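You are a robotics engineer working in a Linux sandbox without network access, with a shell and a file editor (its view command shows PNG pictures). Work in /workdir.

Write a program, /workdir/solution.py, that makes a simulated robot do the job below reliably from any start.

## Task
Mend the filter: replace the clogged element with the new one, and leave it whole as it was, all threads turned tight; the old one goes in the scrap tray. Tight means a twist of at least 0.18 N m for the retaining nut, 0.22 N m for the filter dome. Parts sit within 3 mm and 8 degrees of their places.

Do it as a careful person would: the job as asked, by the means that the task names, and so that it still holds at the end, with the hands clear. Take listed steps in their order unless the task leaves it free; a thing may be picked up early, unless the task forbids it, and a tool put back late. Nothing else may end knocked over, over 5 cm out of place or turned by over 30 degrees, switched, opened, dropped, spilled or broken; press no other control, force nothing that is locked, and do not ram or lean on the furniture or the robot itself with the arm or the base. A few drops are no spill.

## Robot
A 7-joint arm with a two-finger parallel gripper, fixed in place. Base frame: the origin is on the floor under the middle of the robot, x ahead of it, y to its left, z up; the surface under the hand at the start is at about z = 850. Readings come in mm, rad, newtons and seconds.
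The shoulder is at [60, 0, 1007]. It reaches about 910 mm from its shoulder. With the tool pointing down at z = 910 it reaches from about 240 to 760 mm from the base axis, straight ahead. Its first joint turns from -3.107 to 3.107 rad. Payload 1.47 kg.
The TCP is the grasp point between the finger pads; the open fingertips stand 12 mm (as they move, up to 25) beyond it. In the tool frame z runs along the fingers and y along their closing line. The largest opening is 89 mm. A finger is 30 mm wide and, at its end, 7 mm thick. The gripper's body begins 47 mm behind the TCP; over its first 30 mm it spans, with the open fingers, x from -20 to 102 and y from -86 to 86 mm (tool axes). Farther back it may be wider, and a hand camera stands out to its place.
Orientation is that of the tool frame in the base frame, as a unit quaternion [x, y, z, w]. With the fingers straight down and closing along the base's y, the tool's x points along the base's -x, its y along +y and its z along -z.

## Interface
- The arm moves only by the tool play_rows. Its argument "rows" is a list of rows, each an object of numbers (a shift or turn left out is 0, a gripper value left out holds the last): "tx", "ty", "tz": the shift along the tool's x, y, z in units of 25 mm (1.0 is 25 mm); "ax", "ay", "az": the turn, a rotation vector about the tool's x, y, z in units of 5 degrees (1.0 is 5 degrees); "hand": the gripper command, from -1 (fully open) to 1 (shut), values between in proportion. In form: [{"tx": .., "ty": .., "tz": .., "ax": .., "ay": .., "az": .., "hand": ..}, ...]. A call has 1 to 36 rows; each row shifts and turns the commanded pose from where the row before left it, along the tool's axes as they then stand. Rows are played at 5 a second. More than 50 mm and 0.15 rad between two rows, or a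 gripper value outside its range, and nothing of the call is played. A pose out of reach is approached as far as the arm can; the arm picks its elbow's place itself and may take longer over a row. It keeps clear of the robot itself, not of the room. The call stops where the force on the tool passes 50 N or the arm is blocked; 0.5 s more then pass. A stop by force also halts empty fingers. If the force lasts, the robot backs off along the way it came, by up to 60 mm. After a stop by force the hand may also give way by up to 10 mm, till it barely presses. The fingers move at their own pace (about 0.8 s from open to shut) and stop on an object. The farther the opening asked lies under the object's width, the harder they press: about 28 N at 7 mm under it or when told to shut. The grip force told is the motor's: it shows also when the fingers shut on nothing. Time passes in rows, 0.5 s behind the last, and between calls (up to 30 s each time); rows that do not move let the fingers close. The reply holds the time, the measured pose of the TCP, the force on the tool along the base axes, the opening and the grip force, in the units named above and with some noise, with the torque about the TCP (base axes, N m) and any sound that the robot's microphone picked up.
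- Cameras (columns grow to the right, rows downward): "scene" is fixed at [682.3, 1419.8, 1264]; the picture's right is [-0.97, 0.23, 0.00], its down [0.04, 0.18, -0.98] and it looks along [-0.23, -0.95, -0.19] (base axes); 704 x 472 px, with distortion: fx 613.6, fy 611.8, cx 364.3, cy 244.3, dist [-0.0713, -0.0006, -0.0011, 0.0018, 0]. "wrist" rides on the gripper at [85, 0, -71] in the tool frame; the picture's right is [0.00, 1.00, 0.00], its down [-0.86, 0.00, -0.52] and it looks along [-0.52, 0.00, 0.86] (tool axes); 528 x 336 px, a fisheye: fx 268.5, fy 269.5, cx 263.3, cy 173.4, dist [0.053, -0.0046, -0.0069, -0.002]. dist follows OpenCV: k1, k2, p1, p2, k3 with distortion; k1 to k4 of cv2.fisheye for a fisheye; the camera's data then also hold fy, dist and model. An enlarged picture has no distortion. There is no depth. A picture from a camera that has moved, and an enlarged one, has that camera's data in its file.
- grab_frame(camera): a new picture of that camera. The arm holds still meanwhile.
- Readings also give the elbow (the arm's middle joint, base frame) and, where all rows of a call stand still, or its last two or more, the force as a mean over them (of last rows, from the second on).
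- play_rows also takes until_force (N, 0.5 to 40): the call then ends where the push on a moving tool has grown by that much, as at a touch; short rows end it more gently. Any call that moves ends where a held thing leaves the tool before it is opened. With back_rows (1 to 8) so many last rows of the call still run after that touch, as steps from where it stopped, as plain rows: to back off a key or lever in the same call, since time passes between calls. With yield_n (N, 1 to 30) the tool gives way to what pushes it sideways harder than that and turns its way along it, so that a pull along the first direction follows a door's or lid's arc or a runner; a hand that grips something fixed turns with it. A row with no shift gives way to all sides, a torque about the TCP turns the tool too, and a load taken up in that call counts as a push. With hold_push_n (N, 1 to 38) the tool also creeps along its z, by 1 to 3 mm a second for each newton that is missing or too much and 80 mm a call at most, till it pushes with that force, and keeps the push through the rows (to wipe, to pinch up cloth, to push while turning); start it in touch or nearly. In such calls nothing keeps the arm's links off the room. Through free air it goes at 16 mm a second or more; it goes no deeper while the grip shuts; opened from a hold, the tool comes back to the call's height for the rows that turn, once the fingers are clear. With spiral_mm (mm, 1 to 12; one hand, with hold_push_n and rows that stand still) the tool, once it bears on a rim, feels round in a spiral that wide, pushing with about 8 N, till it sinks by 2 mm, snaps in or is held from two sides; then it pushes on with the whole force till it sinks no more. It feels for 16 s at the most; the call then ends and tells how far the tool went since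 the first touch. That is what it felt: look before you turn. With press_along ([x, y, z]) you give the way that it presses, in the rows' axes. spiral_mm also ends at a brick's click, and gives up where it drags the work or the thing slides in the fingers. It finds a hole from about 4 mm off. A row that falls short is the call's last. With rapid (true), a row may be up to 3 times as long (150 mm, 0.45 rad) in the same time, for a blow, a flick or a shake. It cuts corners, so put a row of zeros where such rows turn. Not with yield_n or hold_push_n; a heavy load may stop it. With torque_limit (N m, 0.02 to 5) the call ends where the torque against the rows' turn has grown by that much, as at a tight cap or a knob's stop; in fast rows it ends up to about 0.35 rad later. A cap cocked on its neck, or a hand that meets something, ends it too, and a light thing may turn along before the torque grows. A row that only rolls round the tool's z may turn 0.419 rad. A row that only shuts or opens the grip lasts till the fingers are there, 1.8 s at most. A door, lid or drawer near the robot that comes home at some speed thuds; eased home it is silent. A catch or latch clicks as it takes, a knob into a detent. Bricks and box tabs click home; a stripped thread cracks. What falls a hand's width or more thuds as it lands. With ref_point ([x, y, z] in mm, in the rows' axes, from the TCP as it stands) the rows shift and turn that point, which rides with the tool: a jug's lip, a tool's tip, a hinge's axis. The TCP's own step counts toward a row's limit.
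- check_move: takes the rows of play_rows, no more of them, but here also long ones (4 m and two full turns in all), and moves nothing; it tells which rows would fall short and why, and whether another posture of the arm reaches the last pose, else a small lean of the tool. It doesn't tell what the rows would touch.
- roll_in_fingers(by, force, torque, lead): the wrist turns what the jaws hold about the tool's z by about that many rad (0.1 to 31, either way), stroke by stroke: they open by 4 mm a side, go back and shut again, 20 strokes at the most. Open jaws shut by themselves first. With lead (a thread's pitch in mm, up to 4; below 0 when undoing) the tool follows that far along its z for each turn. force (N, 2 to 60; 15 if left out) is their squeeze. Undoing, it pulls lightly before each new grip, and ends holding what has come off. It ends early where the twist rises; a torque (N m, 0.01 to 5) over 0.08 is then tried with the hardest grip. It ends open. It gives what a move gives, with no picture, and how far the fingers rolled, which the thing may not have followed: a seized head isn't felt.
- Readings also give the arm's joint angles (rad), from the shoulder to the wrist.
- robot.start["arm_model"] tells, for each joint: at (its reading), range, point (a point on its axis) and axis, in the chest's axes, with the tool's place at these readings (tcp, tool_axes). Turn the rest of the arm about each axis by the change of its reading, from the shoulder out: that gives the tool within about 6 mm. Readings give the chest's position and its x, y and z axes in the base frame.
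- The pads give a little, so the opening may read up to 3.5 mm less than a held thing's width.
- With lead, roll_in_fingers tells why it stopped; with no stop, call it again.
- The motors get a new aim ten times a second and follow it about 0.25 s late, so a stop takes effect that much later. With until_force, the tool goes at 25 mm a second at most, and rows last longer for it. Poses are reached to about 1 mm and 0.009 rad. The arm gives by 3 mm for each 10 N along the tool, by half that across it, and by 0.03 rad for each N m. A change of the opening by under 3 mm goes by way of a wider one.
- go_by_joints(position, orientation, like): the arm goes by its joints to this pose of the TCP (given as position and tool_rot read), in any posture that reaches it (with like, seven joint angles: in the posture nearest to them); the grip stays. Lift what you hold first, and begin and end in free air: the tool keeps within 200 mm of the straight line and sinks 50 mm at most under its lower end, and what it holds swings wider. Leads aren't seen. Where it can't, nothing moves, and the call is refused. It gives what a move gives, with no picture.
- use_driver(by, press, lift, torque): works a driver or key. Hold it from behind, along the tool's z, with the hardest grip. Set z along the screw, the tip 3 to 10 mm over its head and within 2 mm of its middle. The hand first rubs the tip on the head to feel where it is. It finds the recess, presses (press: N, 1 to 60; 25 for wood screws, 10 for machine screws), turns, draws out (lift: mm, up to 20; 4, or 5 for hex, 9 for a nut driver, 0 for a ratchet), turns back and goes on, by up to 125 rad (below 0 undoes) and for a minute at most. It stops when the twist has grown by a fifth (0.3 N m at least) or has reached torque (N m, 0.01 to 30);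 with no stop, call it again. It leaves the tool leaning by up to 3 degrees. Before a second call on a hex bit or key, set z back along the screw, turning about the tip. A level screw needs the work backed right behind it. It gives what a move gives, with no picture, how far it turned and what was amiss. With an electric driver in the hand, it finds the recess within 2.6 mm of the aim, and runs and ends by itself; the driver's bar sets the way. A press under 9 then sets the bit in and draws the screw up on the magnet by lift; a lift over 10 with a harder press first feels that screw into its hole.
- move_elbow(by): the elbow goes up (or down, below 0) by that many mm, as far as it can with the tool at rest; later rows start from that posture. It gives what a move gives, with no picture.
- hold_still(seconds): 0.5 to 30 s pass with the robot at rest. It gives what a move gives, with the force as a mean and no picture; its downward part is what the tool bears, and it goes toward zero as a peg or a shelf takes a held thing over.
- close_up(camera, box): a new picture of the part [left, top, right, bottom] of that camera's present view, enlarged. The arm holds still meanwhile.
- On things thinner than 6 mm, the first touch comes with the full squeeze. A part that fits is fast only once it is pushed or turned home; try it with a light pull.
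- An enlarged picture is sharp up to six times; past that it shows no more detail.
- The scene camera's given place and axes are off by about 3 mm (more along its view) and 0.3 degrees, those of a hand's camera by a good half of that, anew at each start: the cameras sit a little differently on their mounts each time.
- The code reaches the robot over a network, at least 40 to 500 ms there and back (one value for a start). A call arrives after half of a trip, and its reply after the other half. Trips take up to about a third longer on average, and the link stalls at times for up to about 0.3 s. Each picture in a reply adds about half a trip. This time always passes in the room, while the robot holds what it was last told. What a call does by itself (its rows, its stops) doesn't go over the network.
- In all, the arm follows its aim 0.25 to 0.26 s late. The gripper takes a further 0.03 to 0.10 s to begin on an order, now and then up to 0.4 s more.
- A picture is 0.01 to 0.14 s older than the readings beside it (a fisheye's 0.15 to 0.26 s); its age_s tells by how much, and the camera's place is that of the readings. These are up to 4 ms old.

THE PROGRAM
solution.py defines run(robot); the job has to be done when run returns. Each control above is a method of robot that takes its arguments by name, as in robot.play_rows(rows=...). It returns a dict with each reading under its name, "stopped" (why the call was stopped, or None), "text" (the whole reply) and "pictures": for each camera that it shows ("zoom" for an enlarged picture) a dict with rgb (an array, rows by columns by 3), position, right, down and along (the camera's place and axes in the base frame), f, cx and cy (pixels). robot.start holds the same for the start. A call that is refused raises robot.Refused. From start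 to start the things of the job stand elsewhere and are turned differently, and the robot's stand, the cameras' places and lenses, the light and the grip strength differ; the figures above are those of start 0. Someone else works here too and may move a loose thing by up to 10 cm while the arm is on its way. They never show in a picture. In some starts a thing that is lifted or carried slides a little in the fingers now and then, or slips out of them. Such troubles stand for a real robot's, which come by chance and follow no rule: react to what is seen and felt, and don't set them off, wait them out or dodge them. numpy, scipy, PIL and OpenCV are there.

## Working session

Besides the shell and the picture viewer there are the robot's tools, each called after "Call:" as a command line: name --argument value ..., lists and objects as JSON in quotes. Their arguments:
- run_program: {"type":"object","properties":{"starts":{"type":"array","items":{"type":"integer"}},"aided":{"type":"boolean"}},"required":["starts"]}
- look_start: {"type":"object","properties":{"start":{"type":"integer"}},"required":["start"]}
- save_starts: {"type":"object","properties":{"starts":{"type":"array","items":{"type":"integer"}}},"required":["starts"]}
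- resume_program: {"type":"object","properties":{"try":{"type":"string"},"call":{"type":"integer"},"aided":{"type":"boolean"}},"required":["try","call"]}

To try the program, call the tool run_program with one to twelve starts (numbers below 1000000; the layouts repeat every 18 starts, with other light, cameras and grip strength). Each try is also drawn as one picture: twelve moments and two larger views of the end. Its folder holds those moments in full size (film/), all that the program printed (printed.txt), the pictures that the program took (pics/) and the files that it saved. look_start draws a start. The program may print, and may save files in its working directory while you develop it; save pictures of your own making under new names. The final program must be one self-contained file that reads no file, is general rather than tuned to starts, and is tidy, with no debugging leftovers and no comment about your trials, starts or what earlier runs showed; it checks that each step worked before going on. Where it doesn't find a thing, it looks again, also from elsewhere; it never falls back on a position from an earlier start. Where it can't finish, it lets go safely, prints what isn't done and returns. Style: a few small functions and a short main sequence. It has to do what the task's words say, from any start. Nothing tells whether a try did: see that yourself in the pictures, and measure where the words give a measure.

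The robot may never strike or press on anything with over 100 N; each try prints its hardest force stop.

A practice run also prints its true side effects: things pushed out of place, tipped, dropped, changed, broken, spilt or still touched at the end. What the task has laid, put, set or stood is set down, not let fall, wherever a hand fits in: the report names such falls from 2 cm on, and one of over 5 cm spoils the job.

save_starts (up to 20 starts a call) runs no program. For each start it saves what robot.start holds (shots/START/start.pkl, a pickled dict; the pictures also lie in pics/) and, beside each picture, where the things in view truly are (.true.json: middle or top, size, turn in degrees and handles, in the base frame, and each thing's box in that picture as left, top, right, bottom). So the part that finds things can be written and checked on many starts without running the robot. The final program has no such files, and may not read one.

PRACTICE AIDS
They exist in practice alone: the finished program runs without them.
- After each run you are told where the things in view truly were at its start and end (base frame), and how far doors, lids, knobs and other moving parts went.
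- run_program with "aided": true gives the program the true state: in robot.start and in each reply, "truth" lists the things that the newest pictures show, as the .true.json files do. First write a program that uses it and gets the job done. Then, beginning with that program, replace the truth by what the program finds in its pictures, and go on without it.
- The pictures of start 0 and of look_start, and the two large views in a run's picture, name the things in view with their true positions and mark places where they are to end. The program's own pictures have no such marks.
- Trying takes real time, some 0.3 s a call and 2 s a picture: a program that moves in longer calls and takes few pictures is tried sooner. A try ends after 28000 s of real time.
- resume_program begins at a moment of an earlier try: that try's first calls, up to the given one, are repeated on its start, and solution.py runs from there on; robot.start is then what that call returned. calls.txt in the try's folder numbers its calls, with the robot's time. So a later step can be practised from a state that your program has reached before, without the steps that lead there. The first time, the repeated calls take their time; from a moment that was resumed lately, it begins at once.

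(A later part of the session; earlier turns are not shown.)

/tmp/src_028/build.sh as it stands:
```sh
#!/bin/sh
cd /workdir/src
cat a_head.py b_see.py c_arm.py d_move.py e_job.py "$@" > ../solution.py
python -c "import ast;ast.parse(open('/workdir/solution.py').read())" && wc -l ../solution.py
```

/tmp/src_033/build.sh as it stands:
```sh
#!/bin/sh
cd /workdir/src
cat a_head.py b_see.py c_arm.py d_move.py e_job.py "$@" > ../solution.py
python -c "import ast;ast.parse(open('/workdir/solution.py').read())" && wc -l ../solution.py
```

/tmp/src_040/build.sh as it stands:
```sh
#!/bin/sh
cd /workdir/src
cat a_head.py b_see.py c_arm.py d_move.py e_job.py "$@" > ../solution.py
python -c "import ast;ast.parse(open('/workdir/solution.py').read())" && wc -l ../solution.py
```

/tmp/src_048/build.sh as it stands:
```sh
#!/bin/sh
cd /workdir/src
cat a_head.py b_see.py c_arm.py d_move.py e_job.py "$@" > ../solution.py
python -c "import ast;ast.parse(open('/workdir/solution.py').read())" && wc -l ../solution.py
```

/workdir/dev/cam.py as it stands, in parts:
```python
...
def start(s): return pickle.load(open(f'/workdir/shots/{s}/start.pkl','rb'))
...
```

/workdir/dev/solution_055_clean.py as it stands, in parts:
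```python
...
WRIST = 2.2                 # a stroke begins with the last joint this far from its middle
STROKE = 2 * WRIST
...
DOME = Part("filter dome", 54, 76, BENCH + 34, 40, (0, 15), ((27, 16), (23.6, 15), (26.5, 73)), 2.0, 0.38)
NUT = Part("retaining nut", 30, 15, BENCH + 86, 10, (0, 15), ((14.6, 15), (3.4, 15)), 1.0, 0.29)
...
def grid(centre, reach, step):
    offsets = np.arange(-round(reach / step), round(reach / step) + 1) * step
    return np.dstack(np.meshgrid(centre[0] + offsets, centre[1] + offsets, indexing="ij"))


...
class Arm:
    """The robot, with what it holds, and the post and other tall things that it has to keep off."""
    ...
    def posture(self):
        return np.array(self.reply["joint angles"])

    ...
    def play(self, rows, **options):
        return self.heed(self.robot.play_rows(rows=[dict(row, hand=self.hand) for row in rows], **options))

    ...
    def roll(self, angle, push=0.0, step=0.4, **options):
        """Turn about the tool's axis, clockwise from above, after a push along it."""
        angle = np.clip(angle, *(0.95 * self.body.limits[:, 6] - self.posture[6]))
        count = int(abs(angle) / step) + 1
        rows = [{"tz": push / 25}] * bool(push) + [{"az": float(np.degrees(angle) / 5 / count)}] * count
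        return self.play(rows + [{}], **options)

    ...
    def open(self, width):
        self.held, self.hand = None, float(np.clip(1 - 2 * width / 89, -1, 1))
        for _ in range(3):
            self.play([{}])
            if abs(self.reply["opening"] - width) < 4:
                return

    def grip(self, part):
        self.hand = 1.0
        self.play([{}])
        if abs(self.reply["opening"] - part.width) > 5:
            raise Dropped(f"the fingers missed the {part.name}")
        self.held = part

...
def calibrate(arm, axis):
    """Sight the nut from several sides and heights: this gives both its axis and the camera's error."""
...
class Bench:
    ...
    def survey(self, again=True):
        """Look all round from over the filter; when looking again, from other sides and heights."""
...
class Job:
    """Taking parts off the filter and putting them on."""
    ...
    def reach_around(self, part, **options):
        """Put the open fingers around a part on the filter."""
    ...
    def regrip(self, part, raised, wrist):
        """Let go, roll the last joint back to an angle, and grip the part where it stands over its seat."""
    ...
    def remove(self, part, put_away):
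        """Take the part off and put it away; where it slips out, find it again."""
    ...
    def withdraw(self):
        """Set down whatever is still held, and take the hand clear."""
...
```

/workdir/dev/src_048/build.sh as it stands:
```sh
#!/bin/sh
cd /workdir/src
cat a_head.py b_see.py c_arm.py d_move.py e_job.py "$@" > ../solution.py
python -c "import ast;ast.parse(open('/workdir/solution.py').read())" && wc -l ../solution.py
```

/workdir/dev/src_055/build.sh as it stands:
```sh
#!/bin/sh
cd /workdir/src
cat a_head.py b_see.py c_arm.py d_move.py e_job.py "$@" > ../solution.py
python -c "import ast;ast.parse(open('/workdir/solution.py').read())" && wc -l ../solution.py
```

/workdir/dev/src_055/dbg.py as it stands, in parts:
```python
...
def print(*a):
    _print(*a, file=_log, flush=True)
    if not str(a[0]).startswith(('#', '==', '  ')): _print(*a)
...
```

Call:
run_program --starts '[306,307,311,314]' --aided true

```text
start 306: the program ran to its end; ended at 575 s after 314 calls; force stops 0; side effects: none; picture: runs/056_start306/film.png
truly, at the start (base frame, mm): new element middle [459.0, 417.0, 870.0], turned 35.0 degrees; retaining nut middle [495.0, 325.0, 943.0], turned -135.0 degrees; filter dome middle [495.0, 325.0, 922.0], turned -135.0 degrees; clogged element middle [495.0, 325.0, 916.0], turned -135.0 degrees; vac scrap top [414.0, 216.0, 854.0], turned -135.0 degrees; scrap tray middle [414.0, 216.0, 864.0], turned -135.0 degrees
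truly, at the end (base frame, mm): new element middle [495.0, 326.0, 916.0], turned 26.0 degrees; retaining nut middle [495.0, 325.0, 943.0], turned 62.0 degrees; filter dome middle [495.0, 325.0, 922.0], turned 63.0 degrees; clogged element middle [416.0, 218.0, 874.0], turned -169.0 degrees; vac scrap top [414.0, 216.0, 854.0], turned -135.0 degrees; leaflet middle [622.0, 150.0, 983.0], turned -143.0 degrees; scrap tray middle [414.0, 216.0, 864.0], turned -135.0 degrees
The filter is mended.

start 307: the program ran to its end; ended at 599 s after 310 calls; force stops 0; side effects: none; picture: runs/056_start307/film.png
truly, at the start (base frame, mm): new element middle [513.0, 539.0, 870.0], turned 96.0 degrees; retaining nut middle [495.0, 325.0, 943.0], turned -135.0 degrees; filter dome middle [495.0, 325.0, 922.0], turned -135.0 degrees; clogged element middle [495.0, 325.0, 916.0], turned -135.0 degrees; vac scrap top [414.0, 216.0, 854.0], turned -135.0 degrees; leaflet middle [642.0, 141.0, 983.0], turned -122.0 degrees; scrap tray middle [414.0, 216.0, 864.0], turned -135.0 degrees
truly, at the end (base frame, mm): new element middle [495.0, 325.0, 916.0], turned 83.0 degrees; retaining nut middle [495.0, 325.0, 943.0], turned -48.0 degrees; filter dome middle [495.0, 325.0, 922.0], turned 108.0 degrees; clogged element middle [416.0, 215.0, 874.0], turned -140.0 degrees; vac scrap top [414.0, 216.0, 854.0], turned -135.0 degrees; scrap tray middle [414.0, 216.0, 864.0], turned -135.0 degrees; leaflet middle [642.0, 141.0, 983.0], turned -122.0 degrees
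The filter is mended.

start 311: the program ran to its end; ended at 727 s after 349 calls; force stops 0; side effects: none; picture: runs/056_start311/film.png
truly, at the start (base frame, mm): new element middle [244.0, 415.0, 870.0], turned 132.0 degrees; retaining nut middle [424.0, 325.0, 943.0], turned -135.0 degrees; filter dome middle [424.0, 325.0, 922.0], turned -135.0 degrees; clogged element middle [424.0, 325.0, 916.0], turned -135.0 degrees; vac scrap top [327.0, 350.0, 854.0], turned 135.0 degrees; scrap tray middle [327.0, 350.0, 864.0], turned 135.0 degrees
truly, at the end (base frame, mm): new element middle [424.0, 326.0, 916.0], turned 107.0 degrees; retaining nut middle [424.0, 325.0, 943.0], turned 25.0 degrees; filter dome middle [424.0, 325.0, 922.0], turned 128.0 degrees; clogged element middle [328.0, 351.0, 874.0], turned -125.0 degrees; vac scrap top [327.0, 350.0, 854.0], turned 135.0 degrees; leaflet middle [574.0, 227.0, 983.0], turned -134.0 degrees; scrap tray middle [327.0, 350.0, 864.0], turned 135.0 degrees
The filter is mended.

start 314: the program ran to its end; ended at 627 s after 293 calls; force stops 0; side effects: none; picture: runs/056_start314/film.png
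truly, at the start (base frame, mm): new element middle [383.0, 603.0, 870.0], turned -138.0 degrees; retaining nut middle [460.0, 431.0, 943.0], turned -135.0 degrees; filter dome middle [460.0, 431.0, 922.0], turned -135.0 degrees; clogged element middle [460.0, 431.0, 916.0], turned -135.0 degrees; vac scrap top [342.0, 477.0, 854.0], turned 170.0 degrees; leaflet middle [572.0, 268.0, 983.0], turned -117.0 degrees
truly, at the end (base frame, mm): new element middle [460.0, 432.0, 916.0], turned -152.0 degrees; retaining nut middle [460.0, 431.0, 943.0], turned -53.0 degrees; filter dome middle [460.0, 431.0, 922.0], turned 128.0 degrees; clogged element middle [344.0, 479.0, 874.0], turned -123.0 degrees; vac scrap top [342.0, 477.0, 854.0], turned 170.0 degrees; leaflet middle [572.0, 268.0, 983.0], turned -117.0 degrees; scrap tray middle [342.0, 477.0, 864.0], turned 170.0 degrees
The filter is mended.
```

```bash
cd /workdir; cat > solution.py <<'EOF'
def run(robot):
    print(robot.start["text"][:900])
    r = robot.grab_frame(camera="scene")
    print([(t["name"], t.get("centre"), t.get("tilt")) for t in r.get("truth", []) if "dome" in t["name"] or "nut" in t["name"]])
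EOF
sed -n 64,76p runs/055_start306/calls.txt; sed -n 66,76p runs/055_start307/calls.txt
```

```text
64 105.6 s play_rows
65 107.1 s play_rows
66 108.7 s play_rows
67 113.1 s play_rows
68 115.5 s go_by_joints
69 117.0 s go_by_joints
70 117.1 s grab_frame
71 118.0 s play_rows
72 119.6 s play_rows
73 121.5 s go_by_joints
74 121.6 s grab_frame
75 124.0 s go_by_joints
76 124.1 s grab_frame
66 120.3 s play_rows
67 122.0 s play_rows
68 126.6 s play_rows
69 129.3 s go_by_joints
70 129.5 s grab_frame
71 132.3 s play_rows
72 134.0 s play_rows
73 135.2 s play_rows
74 137.0 s go_by_joints
75 137.2 s grab_frame
76 140.5 s go_by_joints
```

Call:
resume_program --try "055_start306" --call 71 --aided true

```text
start 306: the program ran to its end; ended at 117 s after 1 calls; force stops 0; side effects: none; picture: runs/057_start306/film.png
truly, at the start (base frame, mm): new element middle [459.0, 417.0, 870.0], turned 35.0 degrees; retaining nut middle [495.0, 325.0, 943.0], turned -135.0 degrees; filter dome middle [495.0, 325.0, 922.0], turned -135.0 degrees; clogged element middle [495.0, 325.0, 916.0], turned -135.0 degrees; vac scrap top [414.0, 216.0, 854.0], turned -135.0 degrees; scrap tray middle [414.0, 216.0, 864.0], turned -135.0 degrees
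truly, at the end (base frame, mm): new element middle [459.0, 417.0, 870.0], turned 35.0 degrees; retaining nut middle [495.0, 325.0, 943.0], turned -135.0 degrees; filter dome middle [344.0, 343.0, 888.0], turned 11.0 degrees; clogged element middle [495.0, 325.0, 916.0], turned -135.0 degrees; vac scrap top [414.0, 216.0, 854.0], turned -135.0 degrees; scrap tray middle [414.0, 216.0, 864.0], turned -135.0 degrees; leaflet middle [622.0, 150.0, 983.0], turned -143.0 degrees
t: 116.5
position: [346.6, 340.6, 1028.0]
tool_rot: [0.343, 0.939, 0.0, -0.001]
force: [-0.5, -0.7, -0.1]
wrist_torque: [-0.02, 0.02, -0.04]
opening: 0.0
gripper_force: 16.2
joint angles: [-0.93, 0.351, 1.965, 1.976, -0.332, 1.319, -1.299]
elbow: [147.8, -37.5, 1287.6]
joints allow a turn about the tool's z of: [4.538, -2.269]
chest position: [-0.0, -0.0, 1007.0]
chest axes: [[1.0, 0.0, 0.0], [0.0, 1.0, 0.0], [0.0, 0.0, 1.0]]
stopped in row 3: the held thing left the tool; the commanded pose is now the measured one
[('retaining nut', [495.0, 325.0, 943.0], 0), ('filter dome', [344.0, 343.0, 888.0], 0)]
```

Call:
resume_program --try "055_start307" --call 71 --aided true

```text
start 307: the program ran to its end; ended at 131 s after 1 calls; force stops 0; side effects: none; picture: runs/058_start307/film.png
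truly, at the start (base frame, mm): new element middle [513.0, 539.0, 870.0], turned 96.0 degrees; retaining nut middle [495.0, 325.0, 943.0], turned -135.0 degrees; filter dome middle [495.0, 325.0, 922.0], turned -135.0 degrees; clogged element middle [495.0, 325.0, 916.0], turned -135.0 degrees; vac scrap top [414.0, 216.0, 854.0], turned -135.0 degrees; leaflet middle [642.0, 141.0, 983.0], turned -122.0 degrees; scrap tray middle [414.0, 216.0, 864.0], turned -135.0 degrees
truly, at the end (base frame, mm): new element middle [513.0, 539.0, 870.0], turned 96.0 degrees; retaining nut middle [495.0, 325.0, 943.0], turned -135.0 degrees; filter dome middle [417.0, 394.0, 888.0], turned 56.0 degrees; clogged element middle [495.0, 325.0, 916.0], turned -135.0 degrees; vac scrap top [414.0, 216.0, 854.0], turned -135.0 degrees; scrap tray middle [414.0, 216.0, 864.0], turned -135.0 degrees; leaflet middle [642.0, 141.0, 983.0], turned -122.0 degrees
t: 130.9
position: [415.3, 394.6, 959.1]
tool_rot: [-0.029, 1.0, -0.002, 0.0]
force: [-1.1, -0.3, 0.4]
wrist_torque: [0.03, -0.03, -0.01]
opening: 0.0
gripper_force: 22.7
joint angles: [-0.058, 0.372, 1.031, 1.789, -0.346, 1.18, -2.119]
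elbow: [196.2, 38.0, 1268.2]
joints allow a turn about the tool's z of: [5.411, -1.396]
chest position: [-0.0, -0.1, 1007.0]
chest axes: [[1.0, 0.0, 0.0], [0.0, 1.0, 0.0], [0.0, 0.0, 1.0]]
stopped in row 16: the held thing left the tool; the commanded pose is now the measured one
[('retaining nut', [495.0, 325.0, 943.0], 0), ('filter dome', [417.0, 394.0, 888.0], 0)]
```

```bash
cd /workdir/src; ./build.sh; cmp ../solution.py ../dev/solution_055_clean.py && echo same; df -h /workdir | tail -1
```

```text
1129 ../solution.py
same
/dev/vda        252G  4.7G   77G   6% /
```

Call:
run_program --starts '[318,319,320,321,322,323,1404,1405,1406,1407,1408,1409]'

```text
start 318: the program ran to its end; ended at 650 s after 329 calls; force stops 0; side effects: none; picture: runs/059_start318/film.png
truly, at the start (base frame, mm): new element middle [545.0, 394.0, 870.0], turned 75.0 degrees; retaining nut middle [530.0, 290.0, 943.0], turned -135.0 degrees; filter dome middle [530.0, 290.0, 922.0], turned -135.0 degrees; clogged element middle [530.0, 290.0, 916.0], turned -135.0 degrees; vac scrap top [449.0, 180.0, 854.0], turned -135.0 degrees; scrap tray middle [449.0, 180.0, 864.0], turned -135.0 degrees
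truly, at the end (base frame, mm): new element middle [530.0, 290.0, 916.0], turned 61.0 degrees; retaining nut middle [530.0, 290.0, 943.0], turned -56.0 degrees; filter dome middle [530.0, 290.0, 922.0], turned 111.0 degrees; clogged element middle [451.0, 183.0, 874.0], turned -142.0 degrees; vac scrap top [449.0, 180.0, 854.0], turned -135.0 degrees; scrap tray middle [449.0, 180.0, 864.0], turned -135.0 degrees; leaflet middle [703.0, 97.0, 983.0], turned -121.0 degrees
Trying again: the new element slipped out.
The filter is mended.

start 319: the program ran to its end; ended at 599 s after 303 calls; force stops 0; side effects: none; picture: runs/059_start319/film.png
truly, at the start (base frame, mm): new element middle [423.0, 425.0, 870.0], turned 171.0 degrees; retaining nut middle [389.0, 290.0, 943.0], turned -135.0 degrees; filter dome middle [389.0, 290.0, 922.0], turned -135.0 degrees; clogged element middle [389.0, 290.0, 916.0], turned -135.0 degrees; vac scrap top [264.0, 348.0, 854.0], turned -46.0 degrees; leaflet middle [512.0, 141.0, 983.0], turned -135.0 degrees; scrap tray middle [264.0, 348.0, 864.0], turned -46.0 degrees
truly, at the end (base frame, mm): new element middle [388.0, 290.0, 916.0], turned 162.0 degrees; retaining nut middle [389.0, 290.0, 943.0], turned 73.0 degrees; filter dome middle [389.0, 290.0, 922.0], turned 160.0 degrees; clogged element middle [265.0, 350.0, 874.0], turned -122.0 degrees; vac scrap top [264.0, 348.0, 854.0], turned -46.0 degrees; leaflet middle [512.0, 141.0, 983.0], turned -135.0 degrees; scrap tray middle [264.0, 348.0, 864.0], turned -46.0 degrees
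The filter is mended.

start 320: the program ran to its end; ended at 670 s after 302 calls; force stops 0; side effects: none; picture: runs/059_start320/film.png
truly, at the start (base frame, mm): new element middle [476.0, 56.0, 870.0], turned -77.0 degrees; retaining nut middle [523.0, 283.0, 943.0], turned -45.0 degrees; filter dome middle [523.0, 283.0, 922.0], turned -45.0 degrees; clogged element middle [523.0, 283.0, 916.0], turned -45.0 degrees; vac scrap top [633.0, 202.0, 854.0], turned -45.0 degrees; scrap tray middle [633.0, 202.0, 864.0], turned -45.0 degrees
truly, at the end (base frame, mm): new element middle [524.0, 282.0, 916.0], turned -54.0 degrees; retaining nut middle [523.0, 283.0, 943.0], turned 104.0 degrees; filter dome middle [523.0, 283.0, 922.0], turned -141.0 degrees; clogged element middle [635.0, 203.0, 874.0], turned -34.0 degrees; vac scrap top [633.0, 202.0, 854.0], turned -45.0 degrees; scrap tray middle [633.0, 202.0, 864.0], turned -45.0 degrees; leaflet middle [684.0, 477.0, 983.0], turned -40.0 degrees
The filter is mended.

start 321: the program ran to its end; ended at 768 s after 333 calls; force stops 0; side effects: none; picture: runs/059_start321/film.png
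truly, at the start (base frame, mm): new element middle [455.0, 461.0, 870.0], turned 79.0 degrees; retaining nut middle [566.0, 325.0, 943.0], turned -135.0 degrees; filter dome middle [566.0, 325.0, 922.0], turned -135.0 degrees; clogged element middle [566.0, 325.0, 916.0], turned -135.0 degrees; vac scrap top [484.0, 216.0, 854.0], turned -135.0 degrees; scrap tray middle [484.0, 216.0, 864.0], turned -135.0 degrees
truly, at the end (base frame, mm): new element middle [565.0, 325.0, 916.0], turned 66.0 degrees; retaining nut middle [566.0, 325.0, 943.0], turned -54.0 degrees; filter dome middle [566.0, 325.0, 922.0], turned 81.0 degrees; clogged element middle [486.0, 216.0, 874.0], turned -141.0 degrees; vac scrap top [484.0, 216.0, 854.0], turned -135.0 degrees; leaflet middle [712.0, 163.0, 983.0], turned -133.0 degrees; scrap tray middle [484.0, 216.0, 864.0], turned -135.0 degrees
The filter is mended.

start 322: the program ran to its end; ended at 708 s after 339 calls; force stops 0; side effects: none; picture: runs/059_start322/film.png
truly, at the start (base frame, mm): new element middle [446.0, 615.0, 870.0], turned -124.0 degrees; retaining nut middle [460.0, 431.0, 943.0], turned -135.0 degrees; filter dome middle [460.0, 431.0, 922.0], turned -135.0 degrees; clogged element middle [460.0, 431.0, 916.0], turned -135.0 degrees; vac scrap top [331.0, 487.0, 854.0], turned 79.0 degrees
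truly, at the end (base frame, mm): new element middle [459.0, 432.0, 916.0], turned -134.0 degrees; retaining nut middle [460.0, 431.0, 943.0], turned 154.0 degrees; filter dome middle [460.0, 431.0, 922.0], turned 132.0 degrees; clogged element middle [332.0, 491.0, 874.0], turned -122.0 degrees; vac scrap top [331.0, 487.0, 854.0], turned 79.0 degrees; leaflet middle [652.0, 329.0, 983.0], turned -148.0 degrees; scrap tray middle [331.0, 487.0, 864.0], turned 79.0 degrees
The filter is mended.

start 323: the program ran to its end; ended at 608 s after 321 calls; force stops 0; side effects: none; picture: runs/059_start323/film.png
truly, at the start (base frame, mm): new element middle [473.0, 535.0, 870.0], turned 88.0 degrees; retaining nut middle [530.0, 290.0, 943.0], turned -135.0 degrees; filter dome middle [530.0, 290.0, 922.0], turned -135.0 degrees; clogged element middle [530.0, 290.0, 916.0], turned -135.0 degrees; vac scrap top [414.0, 327.0, 854.0], turned 136.0 degrees; scrap tray middle [414.0, 327.0, 864.0], turned 136.0 degrees; leaflet middle [633.0, 117.0, 983.0], turned -116.0 degrees
truly, at the end (base frame, mm): new element middle [530.0, 290.0, 916.0], turned 68.0 degrees; retaining nut middle [530.0, 290.0, 943.0], turned 85.0 degrees; filter dome middle [530.0, 290.0, 922.0], turned 128.0 degrees; clogged element middle [416.0, 325.0, 874.0], turned -101.0 degrees; vac scrap top [414.0, 327.0, 854.0], turned 136.0 degrees; leaflet middle [633.0, 117.0, 983.0], turned -116.0 degrees; scrap tray middle [414.0, 327.0, 864.0], turned 136.0 degrees
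The filter is mended.

start 1404: the program ran to its end; ended at 619 s after 330 calls; force stops 0; side effects: none; picture: runs/059_start1404/film.png
truly, at the start (base frame, mm): new element middle [459.0, 417.0, 870.0], turned 35.0 degrees; retaining nut middle [495.0, 325.0, 943.0], turned -135.0 degrees; filter dome middle [495.0, 325.0, 922.0], turned -135.0 degrees; clogged element middle [495.0, 325.0, 916.0], turned -135.0 degrees; vac scrap top [414.0, 216.0, 854.0], turned -135.0 degrees; scrap tray middle [414.0, 216.0, 864.0], turned -135.0 degrees; leaflet middle [622.0, 150.0, 983.0], turned -143.0 degrees
truly, at the end (base frame, mm): new element middle [495.0, 325.0, 916.0], turned 26.0 degrees; retaining nut middle [495.0, 325.0, 943.0], turned 140.0 degrees; filter dome middle [495.0, 325.0, 922.0], turned 15.0 degrees; clogged element middle [415.0, 218.0, 874.0], turned -163.0 degrees; vac scrap top [414.0, 216.0, 854.0], turned -135.0 degrees; leaflet middle [622.0, 150.0, 983.0], turned -143.0 degrees; scrap tray middle [414.0, 216.0, 864.0], turned -135.0 degrees
The filter is mended.

start 1405: the program ran to its end; ended at 606 s after 301 calls; force stops 0; side effects: none; picture: runs/059_start1405/film.png
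truly, at the start (base frame, mm): new element middle [513.0, 539.0, 870.0], turned 96.0 degrees; retaining nut middle [495.0, 325.0, 943.0], turned -135.0 degrees; filter dome middle [495.0, 325.0, 922.0], turned -135.0 degrees; clogged element middle [495.0, 325.0, 916.0], turned -135.0 degrees; vac scrap top [414.0, 216.0, 854.0], turned -135.0 degrees; scrap tray middle [414.0, 216.0, 864.0], turned -135.0 degrees; leaflet middle [642.0, 142.0, 983.0], turned -122.0 degrees
truly, at the end (base frame, mm): new element middle [495.0, 325.0, 916.0], turned 82.0 degrees; retaining nut middle [495.0, 325.0, 943.0], turned -47.0 degrees; filter dome middle [495.0, 325.0, 922.0], turned 110.0 degrees; clogged element middle [415.0, 219.0, 874.0], turned -141.0 degrees; vac scrap top [414.0, 216.0, 854.0], turned -135.0 degrees; scrap tray middle [414.0, 216.0, 864.0], turned -135.0 degrees; leaflet middle [642.0, 142.0, 983.0], turned -122.0 degrees
The filter is mended.

start 1406: the program ran to its end; ended at 607 s after 323 calls; force stops 0; side effects: none; picture: runs/059_start1406/film.png
truly, at the start (base frame, mm): new element middle [629.0, 427.0, 870.0], turned 125.0 degrees; retaining nut middle [566.0, 325.0, 943.0], turned -135.0 degrees; filter dome middle [566.0, 325.0, 922.0], turned -135.0 degrees; clogged element middle [566.0, 325.0, 916.0], turned -135.0 degrees; vac scrap top [484.0, 216.0, 854.0], turned -135.0 degrees; scrap tray middle [484.0, 216.0, 864.0], turned -135.0 degrees
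truly, at the end (base frame, mm): new element middle [565.0, 326.0, 916.0], turned 117.0 degrees; retaining nut middle [566.0, 325.0, 943.0], turned 40.0 degrees; filter dome middle [566.0, 325.0, 922.0], turned 58.0 degrees; clogged element middle [486.0, 218.0, 874.0], turned -141.0 degrees; vac scrap top [484.0, 216.0, 854.0], turned -135.0 degrees; scrap tray middle [484.0, 216.0, 864.0], turned -135.0 degrees; leaflet middle [723.0, 155.0, 983.0], turned -119.0 degrees
The filter is mended.

start 1407: the program ran to its end; ended at 741 s after 310 calls; force stops 0; side effects: none; picture: runs/059_start1407/film.png
truly, at the start (base frame, mm): new element middle [602.0, 435.0, 870.0], turned 121.0 degrees; retaining nut middle [601.0, 290.0, 943.0], turned -135.0 degrees; filter dome middle [601.0, 290.0, 922.0], turned -135.0 degrees; clogged element middle [601.0, 290.0, 916.0], turned -135.0 degrees; vac scrap top [477.0, 380.0, 854.0], turned 122.0 degrees; scrap tray middle [477.0, 380.0, 864.0], turned 122.0 degrees; leaflet middle [741.0, 140.0, 983.0], turned -131.0 degrees
truly, at the end (base frame, mm): new element middle [601.0, 291.0, 916.0], turned 111.0 degrees; retaining nut middle [601.0, 290.0, 943.0], turned 173.0 degrees; filter dome middle [601.0, 290.0, 922.0], turned 103.0 degrees; clogged element middle [477.0, 379.0, 874.0], turned -98.0 degrees; vac scrap top [477.0, 380.0, 854.0], turned 122.0 degrees; leaflet middle [741.0, 140.0, 983.0], turned -131.0 degrees; scrap tray middle [477.0, 380.0, 864.0], turned 122.0 degrees
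The filter is mended.

start 1408: the program ran to its end; ended at 679 s after 365 calls; force stops 0; side effects: none; picture: runs/059_start1408/film.png
truly, at the start (base frame, mm): new element middle [683.0, 319.0, 870.0], turned -7.0 degrees; retaining nut middle [566.0, 255.0, 943.0], turned -135.0 degrees; filter dome middle [566.0, 255.0, 922.0], turned -135.0 degrees; clogged element middle [566.0, 255.0, 916.0], turned -135.0 degrees; vac scrap top [480.0, 381.0, 854.0], turned 34.0 degrees
truly, at the end (base frame, mm): new element middle [565.0, 255.0, 916.0], turned 38.0 degrees; retaining nut middle [566.0, 255.0, 943.0], turned 88.0 degrees; filter dome middle [566.0, 255.0, 922.0], turned 18.0 degrees; clogged element middle [480.0, 382.0, 874.0], turned -97.0 degrees; vac scrap top [480.0, 381.0, 854.0], turned 34.0 degrees; scrap tray middle [480.0, 381.0, 864.0], turned 34.0 degrees; leaflet middle [753.0, 88.0, 983.0], turned -127.0 degrees
The filter is mended.

start 1409: the program ran to its end; ended at 640 s after 332 calls; force stops 0; side effects: none; picture: runs/059_start1409/film.png
truly, at the start (base frame, mm): new element middle [244.0, 415.0, 870.0], turned 132.0 degrees; retaining nut middle [424.0, 325.0, 943.0], turned -135.0 degrees; filter dome middle [424.0, 325.0, 922.0], turned -135.0 degrees; clogged element middle [424.0, 325.0, 916.0], turned -135.0 degrees; vac scrap top [327.0, 350.0, 854.0], turned 135.0 degrees; leaflet middle [574.0, 227.0, 983.0], turned -134.0 degrees; scrap tray middle [327.0, 350.0, 864.0], turned 135.0 degrees
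truly, at the end (base frame, mm): new element middle [424.0, 325.0, 916.0], turned 108.0 degrees; retaining nut middle [424.0, 325.0, 943.0], turned 25.0 degrees; filter dome middle [424.0, 325.0, 922.0], turned 129.0 degrees; clogged element middle [329.0, 352.0, 874.0], turned -147.0 degrees; vac scrap top [327.0, 350.0, 854.0], turned 135.0 degrees; leaflet middle [574.0, 227.0, 983.0], turned -134.0 degrees; scrap tray middle [327.0, 350.0, 864.0], turned 135.0 degrees
The filter is mended.
```

```bash
cd /workdir/src; cat x_init.py x_dump.py; ls ../dev; for s in 318 320 322 1407 1408; do tail -1 ../runs/059_start$s/calls.txt; done; tail -1 ../runs/055_start314/calls.txt
```

```text
def _run(robot):
    job = Job(Arm(robot)); b = job.bench
    b.explore()
    T = _S["truth"]
    e = lambda p, n: None if p is None or n not in T else round(float(distance(p, T[n][0])), 1)
    print("err", e(b.axis, "filter dome"), e(b.places[NEW], "new element"), e(b.tray, "scrap tray"))
def _run(robot):
    import pickle
    job = Job(Arm(robot)); b, arm = job.bench, job.arm
    b.explore()
    pickle.dump(dict(axis=b.axis, xy=b.xy, tray=b.tray, bare=b.bare, covered=b.covered, new=b.places[NEW], tall=[tuple(p) for p in arm.tall], post=[tuple(p) for p in arm.post], q=arm.posture), open('state.pkl', 'wb'))
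an1.py
base.py
bm.py
bm2.py
bm3.py
bm4.py
bm5.py
bm6.py
bm7.py
cam.py
e1.py
e2.py
e3.py
ex.py
f1.py
fs.py
g1.py
g2.py
kin.py
lean.py
lib.py
lie.py
lie2.py
lie3.py
lie4.py
lie5.py
m1.py
mast.py
mast2.py
o.png
p2.py
p3.py
pipe1.py
pipe2.py
pipe3.py
pipe4.py
post0.py
post1.py
r1.py
ref.py
rep.py
rim.py
rr.py
scene2.txt
sm.sh
solution_033_dbg.py
solution_037_clean.py
solution_040_clean.py
solution_055_clean.py
src_048
src_055
sv.py
sv2.py
t54.py
t54b.py
t54c.py
t54d.py
t54e.py
t54f.py
t_post.py
t_route.py
tall.py
w120.py
329 650.0 s play_rows
302 669.9 s play_rows
339 707.4 s play_rows
310 740.4 s play_rows
365 679.0 s play_rows
427 898.7 s play_rows
```

```bash
cd /workdir/src; cat > x_measure.py <<'EOF'


def run(robot):
    import pickle
    np.set_printoptions(precision=2, suppress=True, linewidth=200)
    r = robot.grab_frame(camera="wrist")
    start = dict(robot.start); start["pictures"] = r["pictures"]
    if "arm_model" not in start:
        start["arm_model"] = pickle.load(open("/workdir/shots/0/start.pkl", "rb"))["arm_model"]
    robot.start.update(start)
    job = Job(Arm(robot)); arm, bench = job.arm, job.bench
    arm.open(89)
    bench.axis = calibrate(arm, [t["centre"] for t in r["truth"] if t["name"] == "filter dome"][0][:2])
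    bench.xy = grid(bench.axis, 380, 2.5)
    bench.survey(again=False)
    for part in DOME, NUT:
        job.reach_around(part, turns=[0.0])
        arm.grip(part)
        zero = np.mean([arm.play([{}]) or arm.reply["wrist_torque"][2] for _ in range(2)])
        tw = []
        for _ in range(22):
            arm.roll(-0.02); tw.append(arm.reply["wrist_torque"][2])
        tw = -np.array(tw)
        print(part.name, "zero %.2f" % zero, "peak %.2f" % tw.max(), "mean of top 3 %.2f" % np.sort(tw)[-3:].mean(), tw)
        arm.open(part.width + 16)
        if part is DOME:
            job.remove(DOME, job.park)
    job.withdraw()
EOF
./build.sh x_measure.py; ls ../shots | head -3
```

```text
1157 ../solution.py
0
1
10
```

Call:
resume_program --try "059_start318" --call 329 --aided true

```text
start 318: the program ran to its end; ended at 860 s after 128 calls; force stops 0; side effects: none; picture: runs/060_start318/film.png
truly, at the start (base frame, mm): new element middle [545.0, 394.0, 870.0], turned 75.0 degrees; retaining nut middle [530.0, 290.0, 943.0], turned -135.0 degrees; filter dome middle [530.0, 290.0, 922.0], turned -135.0 degrees; clogged element middle [530.0, 290.0, 916.0], turned -135.0 degrees; vac scrap top [449.0, 180.0, 854.0], turned -135.0 degrees; scrap tray middle [449.0, 180.0, 864.0], turned -135.0 degrees
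truly, at the end (base frame, mm): new element middle [530.0, 290.0, 916.0], turned 71.0 degrees; retaining nut middle [530.0, 290.0, 943.0], turned -38.0 degrees; filter dome middle [472.0, 375.0, 888.0], turned -31.0 degrees; clogged element middle [453.0, 184.0, 874.0], turned -139.0 degrees; vac scrap top [449.0, 180.0, 854.0], turned -135.0 degrees; scrap tray middle [449.0, 180.0, 864.0], turned -135.0 degrees; leaflet middle [703.0, 97.0, 983.0], turned -121.0 degrees
filter dome zero -0.01 peak 0.35 mean of top 3 0.35 [ 0.35  0.35  0.34  0.31  0.3   0.27  0.25  0.22  0.22  0.19  0.22  0.17  0.15  0.12  0.11  0.12  0.1   0.11  0.07  0.09 -0.    0.02]
retaining nut zero -0.04 peak 0.42 mean of top 3 0.38 [0.27 0.32 0.28 0.26 0.25 0.42 0.38 0.16 0.17 0.35 0.12 0.2  0.19 0.23 0.1  0.19 0.15 0.12 0.16 0.05 0.19 0.15]
```

Call:
resume_program --try "059_start320" --call 302 --aided true

```text
start 320: the program ran to its end; ended at 906 s after 130 calls; force stops 0; side effects: none; picture: runs/061_start320/film.png
truly, at the start (base frame, mm): new element middle [476.0, 56.0, 870.0], turned -77.0 degrees; retaining nut middle [523.0, 283.0, 943.0], turned -45.0 degrees; filter dome middle [523.0, 283.0, 922.0], turned -45.0 degrees; clogged element middle [523.0, 283.0, 916.0], turned -45.0 degrees; vac scrap top [633.0, 202.0, 854.0], turned -45.0 degrees; scrap tray middle [633.0, 202.0, 864.0], turned -45.0 degrees
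truly, at the end (base frame, mm): new element middle [524.0, 283.0, 916.0], turned -53.0 degrees; retaining nut middle [523.0, 283.0, 943.0], turned 125.0 degrees; filter dome middle [476.0, 185.0, 888.0], turned 61.0 degrees; clogged element middle [635.0, 203.0, 874.0], turned -34.0 degrees; vac scrap top [633.0, 202.0, 854.0], turned -45.0 degrees; scrap tray middle [633.0, 202.0, 864.0], turned -45.0 degrees; leaflet middle [684.0, 477.0, 983.0], turned -40.0 degrees
filter dome zero 0.01 peak 0.44 mean of top 3 0.42 [0.44 0.38 0.42 0.39 0.38 0.31 0.34 0.35 0.34 0.3  0.28 0.29 0.23 0.2  0.21 0.19 0.14 0.18 0.13 0.12 0.11 0.12]
retaining nut zero 0.14 peak 0.30 mean of top 3 0.30 [0.09 0.29 0.27 0.3  0.16 0.08 0.22 0.3  0.23 0.23 0.2  0.15 0.19 0.13 0.16 0.09 0.15 0.08 0.02 0.11 0.07 0.05]
```

Call:
resume_program --try "059_start322" --call 339 --aided true

```text
start 322: the program ran to its end; ended at 926 s after 125 calls; force stops 0; side effects: none; picture: runs/062_start322/film.png
truly, at the start (base frame, mm): new element middle [446.0, 615.0, 870.0], turned -124.0 degrees; retaining nut middle [460.0, 431.0, 943.0], turned -135.0 degrees; filter dome middle [460.0, 431.0, 922.0], turned -135.0 degrees; clogged element middle [460.0, 431.0, 916.0], turned -135.0 degrees; vac scrap top [331.0, 487.0, 854.0], turned 79.0 degrees
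truly, at the end (base frame, mm): new element middle [459.0, 432.0, 916.0], turned -134.0 degrees; retaining nut middle [460.0, 431.0, 943.0], turned -176.0 degrees; filter dome middle [378.0, 345.0, 888.0], turned -35.0 degrees; clogged element middle [332.0, 490.0, 874.0], turned -122.0 degrees; vac scrap top [331.0, 487.0, 854.0], turned 79.0 degrees; leaflet middle [652.0, 329.0, 983.0], turned -148.0 degrees; scrap tray middle [331.0, 487.0, 864.0], turned 79.0 degrees
filter dome zero 0.04 peak 0.40 mean of top 3 0.38 [0.35 0.37 0.4  0.37 0.32 0.28 0.31 0.32 0.28 0.28 0.25 0.23 0.19 0.2  0.17 0.13 0.16 0.14 0.09 0.08 0.06 0.09]
retaining nut zero -0.12 peak 0.23 mean of top 3 0.18 [0.12 0.14 0.23 0.13 0.09 0.1  0.13 0.12 0.04 0.17 0.06 0.1  0.03 0.02 0.12 0.12 0.01 0.07 0.02 0.03 0.03 0.02]
```

Call:
resume_program --try "059_start1407" --call 310 --aided true

```text
start 1407: the program ran to its end; ended at 982 s after 127 calls; force stops 0; side effects: none; picture: runs/063_start1407/film.png
truly, at the start (base frame, mm): new element middle [602.0, 435.0, 870.0], turned 121.0 degrees; retaining nut middle [601.0, 290.0, 943.0], turned -135.0 degrees; filter dome middle [601.0, 290.0, 922.0], turned -135.0 degrees; clogged element middle [601.0, 290.0, 916.0], turned -135.0 degrees; vac scrap top [477.0, 380.0, 854.0], turned 122.0 degrees; scrap tray middle [477.0, 380.0, 864.0], turned 122.0 degrees; leaflet middle [741.0, 140.0, 983.0], turned -131.0 degrees
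truly, at the end (base frame, mm): new element middle [601.0, 290.0, 916.0], turned 120.0 degrees; retaining nut middle [601.0, 290.0, 943.0], turned -176.0 degrees; filter dome middle [500.0, 232.0, 888.0], turned -59.0 degrees; clogged element middle [477.0, 380.0, 874.0], turned -100.0 degrees; vac scrap top [477.0, 380.0, 854.0], turned 122.0 degrees; leaflet middle [741.0, 140.0, 983.0], turned -131.0 degrees; scrap tray middle [477.0, 380.0, 864.0], turned 122.0 degrees
filter dome zero -0.04 peak 0.42 mean of top 3 0.41 [0.4  0.38 0.41 0.4  0.42 0.35 0.35 0.32 0.29 0.26 0.28 0.24 0.21 0.21 0.2  0.16 0.15 0.12 0.15 0.12 0.09 0.06]
retaining nut zero -0.07 peak 0.39 mean of top 3 0.36 [0.34 0.21 0.17 0.16 0.22 0.24 0.16 0.12 0.17 0.16 0.2  0.16 0.27 0.26 0.23 0.32 0.36 0.26 0.39 0.23 0.26 0.25]
```

Call:
resume_program --try "059_start1408" --call 365 --aided true

```text
start 1408: the program ran to its end; ended at 878 s after 126 calls; force stops 0; side effects: none; picture: runs/064_start1408/film.png
truly, at the start (base frame, mm): new element middle [683.0, 319.0, 870.0], turned -7.0 degrees; retaining nut middle [566.0, 255.0, 943.0], turned -135.0 degrees; filter dome middle [566.0, 255.0, 922.0], turned -135.0 degrees; clogged element middle [566.0, 255.0, 916.0], turned -135.0 degrees; vac scrap top [480.0, 381.0, 854.0], turned 34.0 degrees
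truly, at the end (base frame, mm): new element middle [566.0, 254.0, 916.0], turned 26.0 degrees; retaining nut middle [566.0, 255.0, 943.0], turned 52.0 degrees; filter dome middle [526.0, 142.0, 888.0], turned -142.0 degrees; clogged element middle [480.0, 382.0, 874.0], turned -97.0 degrees; vac scrap top [480.0, 381.0, 854.0], turned 34.0 degrees; scrap tray middle [480.0, 381.0, 864.0], turned 34.0 degrees; leaflet middle [753.0, 88.0, 983.0], turned -127.0 degrees
filter dome zero 0.00 peak 0.41 mean of top 3 0.40 [0.41 0.41 0.36 0.37 0.36 0.31 0.27 0.3  0.27 0.28 0.23 0.25 0.23 0.21 0.18 0.16 0.16 0.13 0.08 0.1  0.05 0.08]
retaining nut zero 0.06 peak 0.47 mean of top 3 0.38 [0.17 0.27 0.23 0.18 0.33 0.47 0.32 0.25 0.27 0.35 0.2  0.33 0.33 0.22 0.26 0.05 0.22 0.24 0.17 0.18 0.06 0.31]
```

```bash
cd /workdir/runs; for d in 056_* 049_* 048_* 047_* 039_*; do [ -f $d/log.txt ] || continue; echo -n "$d: "; awk '/== tighten retaining/{f=1;next} /-> tighten/{if(f)printf "| "; f=0} f&&/^#/{for(i=1;i<=NF;i++) if($i ~ /^T-?[0-9]/) printf "%s ", substr($i,2)}' $d/log.txt; echo; done | head -40; grep -B6 -A14 "== tighten retaining" 056_start314/log.txt | cut -c1-230
```

```text
056_start306: 0.12 0.13 0.1 0.13 0.15 0.18 0.15 0.14 0.27 0.22 0.19 0.26 0.24 0.43 | 
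056_start307: 0.08 0.1 0.17 0.21 0.17 0.2 0.26 0.17 0.21 0.27 0.3 0.35 | 
056_start311: 0.09 0.1 0.18 0.19 0.18 0.22 0.26 0.28 0.31 0.24 0.26 0.34 0.29 | 
056_start314: 0.18 0.2 0.33 0.32 0.3 | 
049_start120: 
049_start243: 
049_start4: 
049_start5: 
049_start8: 
048_start2: 0.16 0.07 0.18 0.21 0.13 0.19 0.27 0.28 0.28 0.32 | 
048_start216: 
048_start5: 0.13 0.1 0.15 0.18 0.23 0.25 0.21 0.22 0.3 0.15 0.32 0.35 0.4 | 
048_start5103: 0.27 0.3 0.27 0.28 0.37 | 
048_start6: 0.15 0.13 0.16 0.21 0.18 0.17 0.25 0.25 0.25 0.23 0.26 0.29 0.29 0.28 0.47 | 
048_start9: 
047_start120: 0.19 0.15 0.19 0.22 0.22 0.29 0.29 0.18 0.12 0.14 0.23 0.36 0.37 | 
047_start2: 
047_start243: 0.19 0.17 0.27 0.15 0.27 0.23 0.33 0.3 0.27 | 
047_start3: 
047_start4: 0.2 0.17 0.24 0.35 0.42 | 
047_start5: 0.01 0.14 0.15 0.18 0.22 0.22 0.19 0.23 0.25 0.3 0.27 0.39 | 
047_start6: 0.22 0.3 0.21 0.32 0.38 | 
047_start8: 0.15 0.19 0.16 0.32 0.18 0.28 0.28 0.14 0.39 0.3 0.45 | 
039_start101: 
039_start106: 
039_start109: 
039_start111: 
039_start112: 
039_start207: 
#231 play1  t504.1 [459.5, 431.3, 963.3] y165 l[2 4] F[0.47, 0.97, -0.17] T0.02 o30.8 g27.7 j7 -2.02 sw -0.07 room 188 
#232 play20 {'torque_limit': 0.2} t508.9 [459.6, 431.3, 962.2] y-87 l[ 3 -3] F[-0.2, -1.7, 4.4] T-0.01 o30.8 g27.6 j7 2.22 sw 0.21 room 143 
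#233 play1  t510.4 [459.6, 431.3, 962.1] y-87 l[ 1 -1] F[-0.25, 0.28, 0.16] T-0.01 o42.2 g0.2 j7 2.22 sw 0.21 room 143 
#234 play13  t513.8 [460.4, 430.8, 961.7] y167 l[0 2] F[-0.8, -0.2, -0.1] T0.01 o42.2 g0.1 j7 -2.03 sw -0.08 room 191 
#235 play1  t515.2 [460.2, 431.2, 961.4] y167 l[0 2] F[0.64, 0.82, -0.06] T0.03 o30.7 g27.8 j7 -2.03 sw -0.09 room 191 
#236 play20 {'torque_limit': 0.2} t517.2 [460.0, 430.0, 961.1] y110 l[0 0] F[0.9, -1.3, 1.6] T-0.16 o30.3 g28.0 j7 -1.08 sw -0.02 room 181 stopped in row 7: the torque grew by the amount asked; the commanded pose is now the measur
== tighten retaining nut
#237 play2  t518.4 [459.9, 430.1, 961.1] y109 l[ 2 -1] F[1.2, -0.8, 0.2] T0.18 o30.3 g28.0 j7 -1.06 sw -0.02 room 181 
#238 play2  t519.6 [460.0, 430.2, 961.1] y107 l[-2 -6] F[-2.4, -6.0, 0.4] T0.2 o30.3 g28.0 j7 -1.03 sw -0.01 room 180 
#239 play2  t520.8 [459.9, 430.2, 961.1] y105 l[-2 -3] F[-2.4, -5.4, 1.3] T0.33 o30.3 g28.1 j7 -1.00 sw -0.01 room 180 
#240 play2  t521.9 [459.9, 430.2, 961.0] y103 l[-3  0] F[-1.5, -1.3, 0.2] T0.32 o30.8 g28.1 j7 -0.97 sw -0.01 room 180 
#241 play2  t523.1 [459.8, 430.2, 961.0] y101 l[-3 -3] F[1.5, -2.6, -0.1] T0.3 o30.8 g28.0 j7 -0.93 sw -0.01 room 179 
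  -> tighten retaining nut True
  -> screw_on retaining nut None
#242 play1  t524.5 [459.9, 431.3, 961.9] y100 l[0 3] F[-0.17, -0.94, -0.58] T0.05 o45.7 g0.1 j7 -0.92 sw -0.01 room 179 
#243 play4  t526.0 [460.5, 431.1, 981.7] y100 l[0 3] F[-0.3, -0.3, -0.2] T-0.01 o45.7 g0.0 j7 -0.92 sw -0.01 room 180 
#244 play3  t527.4 [460.2, 431.1, 1001.4] y100 l[0 3] F[0.1, -0.2, 0.0] T0.04 o45.7 g0.0 j7 -0.92 sw -0.01 room 180 
== sits retaining nut
#245 go_b0  t528.6 [459.8, 431.7, 1012.7] y92 l[0 0] F[0.7, 0.3, 1.3] T0.0 o45.7 g0.0 j7 -0.78 sw -0.00 room 179 
#246 close_up
  -> fit_rings retaining nut foot [459.79 431.12 936.  ] d [0.  0.6] fit 0.82
```

```bash
cd /workdir/src; cat > x_strip.py <<'EOF'


def run(robot):
    import pickle
    np.set_printoptions(precision=2, suppress=True, linewidth=200)
    r = robot.grab_frame(camera="wrist")
    start = dict(robot.start); start["pictures"] = r["pictures"]
    if "arm_model" not in start:
        start["arm_model"] = pickle.load(open("/workdir/shots/0/start.pkl", "rb"))["arm_model"]
    robot.start.update(start)
    arm = Arm(robot); arm.hand = 1.0
    for i in range(16):
        arm.roll(0.035 * (1 if i < 6 else 3)); tw = [arm.reply["wrist_torque"][2]]; txt = arm.reply["text"]
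        for _ in range(4):
            arm.play([{}]); tw.append(arm.reply["wrist_torque"][2])
        t = [t for t in robot.grab_frame(camera="scene")["truth"] if t["name"] == "retaining nut"]
        print(i, "%.2f" % arm.posture[6], np.array(tw), "%.2f" % np.mean(tw), t and (t[0].get("turn"), t[0]["centre"][2]), "crack" in txt, arm.reply["opening"])
    print(t)
EOF
./build.sh x_strip.py
```

```text
1147 ../solution.py
```

Call:
resume_program --try "056_start314" --call 236 --aided true

```text
start 314: the program ran to its end; ended at 599 s after 97 calls; force stops 0; side effects: vac element is still touched; vac nut is still touched; picture: runs/065_start314/film.png
truly, at the start (base frame, mm): new element middle [383.0, 603.0, 870.0], turned -138.0 degrees; retaining nut middle [460.0, 431.0, 943.0], turned -135.0 degrees; filter dome middle [460.0, 431.0, 922.0], turned -135.0 degrees; clogged element middle [460.0, 431.0, 916.0], turned -135.0 degrees; vac scrap top [342.0, 477.0, 854.0], turned 170.0 degrees; leaflet middle [572.0, 268.0, 983.0], turned -117.0 degrees
truly, at the end (base frame, mm): new element middle [460.0, 431.0, 916.0], turned -164.0 degrees; retaining nut middle [460.0, 431.0, 943.0], turned -100.0 degrees; filter dome middle [385.0, 342.0, 888.0], turned 44.0 degrees; clogged element middle [344.0, 478.0, 874.0], turned -123.0 degrees; vac scrap top [342.0, 477.0, 854.0], turned 170.0 degrees; scrap tray middle [342.0, 477.0, 864.0], turned 170.0 degrees; leaflet middle [572.0, 268.0, 983.0], turned -117.0 degrees
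0 -0.89 [0.17 0.1  0.04 0.07 0.05] 0.09 (None, 943.0) False 30.9
1 -0.86 [0.11 0.08 0.11 0.07 0.08] 0.09 (None, 943.0) False 30.9
2 -0.83 [0.12 0.1  0.1  0.05 0.05] 0.08 (None, 943.0) False 30.9
3 -0.79 [0.17 0.09 0.07 0.06 0.02] 0.08 (None, 943.0) False 30.9
4 -0.76 [0.16 0.12 0.05 0.06 0.07] 0.09 (None, 943.0) False 30.9
5 -0.73 [0.18 0.12 0.08 0.08 0.03] 0.10 (None, 943.0) False 30.9
6 -0.63 [0.16 0.08 0.09 0.05 0.05] 0.09 (None, 943.0) False 30.9
7 -0.52 [0.16 0.11 0.06 0.1  0.11] 0.11 (None, 943.0) False 30.9
8 -0.42 [0.21 0.07 0.08 0.1  0.06] 0.10 (None, 943.0) False 30.9
9 -0.32 [0.36 0.05 0.17 0.13 0.06] 0.15 (None, 943.0) False 30.9
10 -0.22 [0.19 0.14 0.09 0.1  0.07] 0.12 (None, 943.0) False 30.9
11 -0.12 [0.22 0.13 0.13 0.1  0.12] 0.14 (None, 943.0) False 30.5
12 -0.01 [0.26 0.16 0.03 0.1  0.09] 0.13 (None, 943.0) False 30.5
13 0.09 [0.23 0.15 0.1  0.09 0.1 ] 0.13 (None, 943.0) False 30.5
14 0.19 [0.3  0.19 0.12 0.12 0.1 ] 0.17 (None, 943.0) False 30.5
15 0.29 [0.46 0.24 0.29 0.31 0.18] 0.30 (None, 943.0) False 30.7
[{'name': 'retaining nut', 'centre': [460.0, 431.0, 943.0], 'size': [30.0, 30.0, 15.0], 'yaw': -100.0, 'tilt': 0, 'foot_top_z': [936.0, 951.0]}]
```

```bash
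cd /workdir/src; cat > x_strip.py <<'EOF'


def run(robot):
    import pickle
    np.set_printoptions(precision=2, suppress=True, linewidth=200)
    r = robot.grab_frame(camera="wrist")
    start = dict(robot.start); start["pictures"] = r["pictures"]
    if "arm_model" not in start:
        start["arm_model"] = pickle.load(open("/workdir/shots/0/start.pkl", "rb"))["arm_model"]
    robot.start.update(start)
    job = Job(Arm(robot)); arm = job.arm; arm.hand = 1.0
    job.bench.axis = np.array([459.79, 431.12]); job.strokes[NUT] = 8; job.hold = NUT.hold
    def yaw(name="retaining nut"):
        return [t["yaw"] for t in arm.reply["truth"] if t["name"] == name]
    def show(tag):
        print(tag, "%.0f" % np.degrees(arm.posture[6]), yaw(), yaw("new element"), arm.reply["wrist_torque"], arm.reply["force"], "CRACK" * ("crack" in arm.reply["text"]))
    for stroke in range(4):
        job.regrip(NUT, 0, -WRIST); show("grip")
        stopped = arm.roll(STROKE, push=0.7 + 0.7, step=0.25, torque_limit=0.2); show("stroke")
        if stopped: break
    for i in range(22):
        arm.roll(0.035); show("t")
    for i in range(10):
        arm.roll(0.1); show("T")
    for i in range(16):
        arm.roll(-0.1); show("U")
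EOF
./build.sh x_strip.py
```

```text
1155 ../solution.py
```

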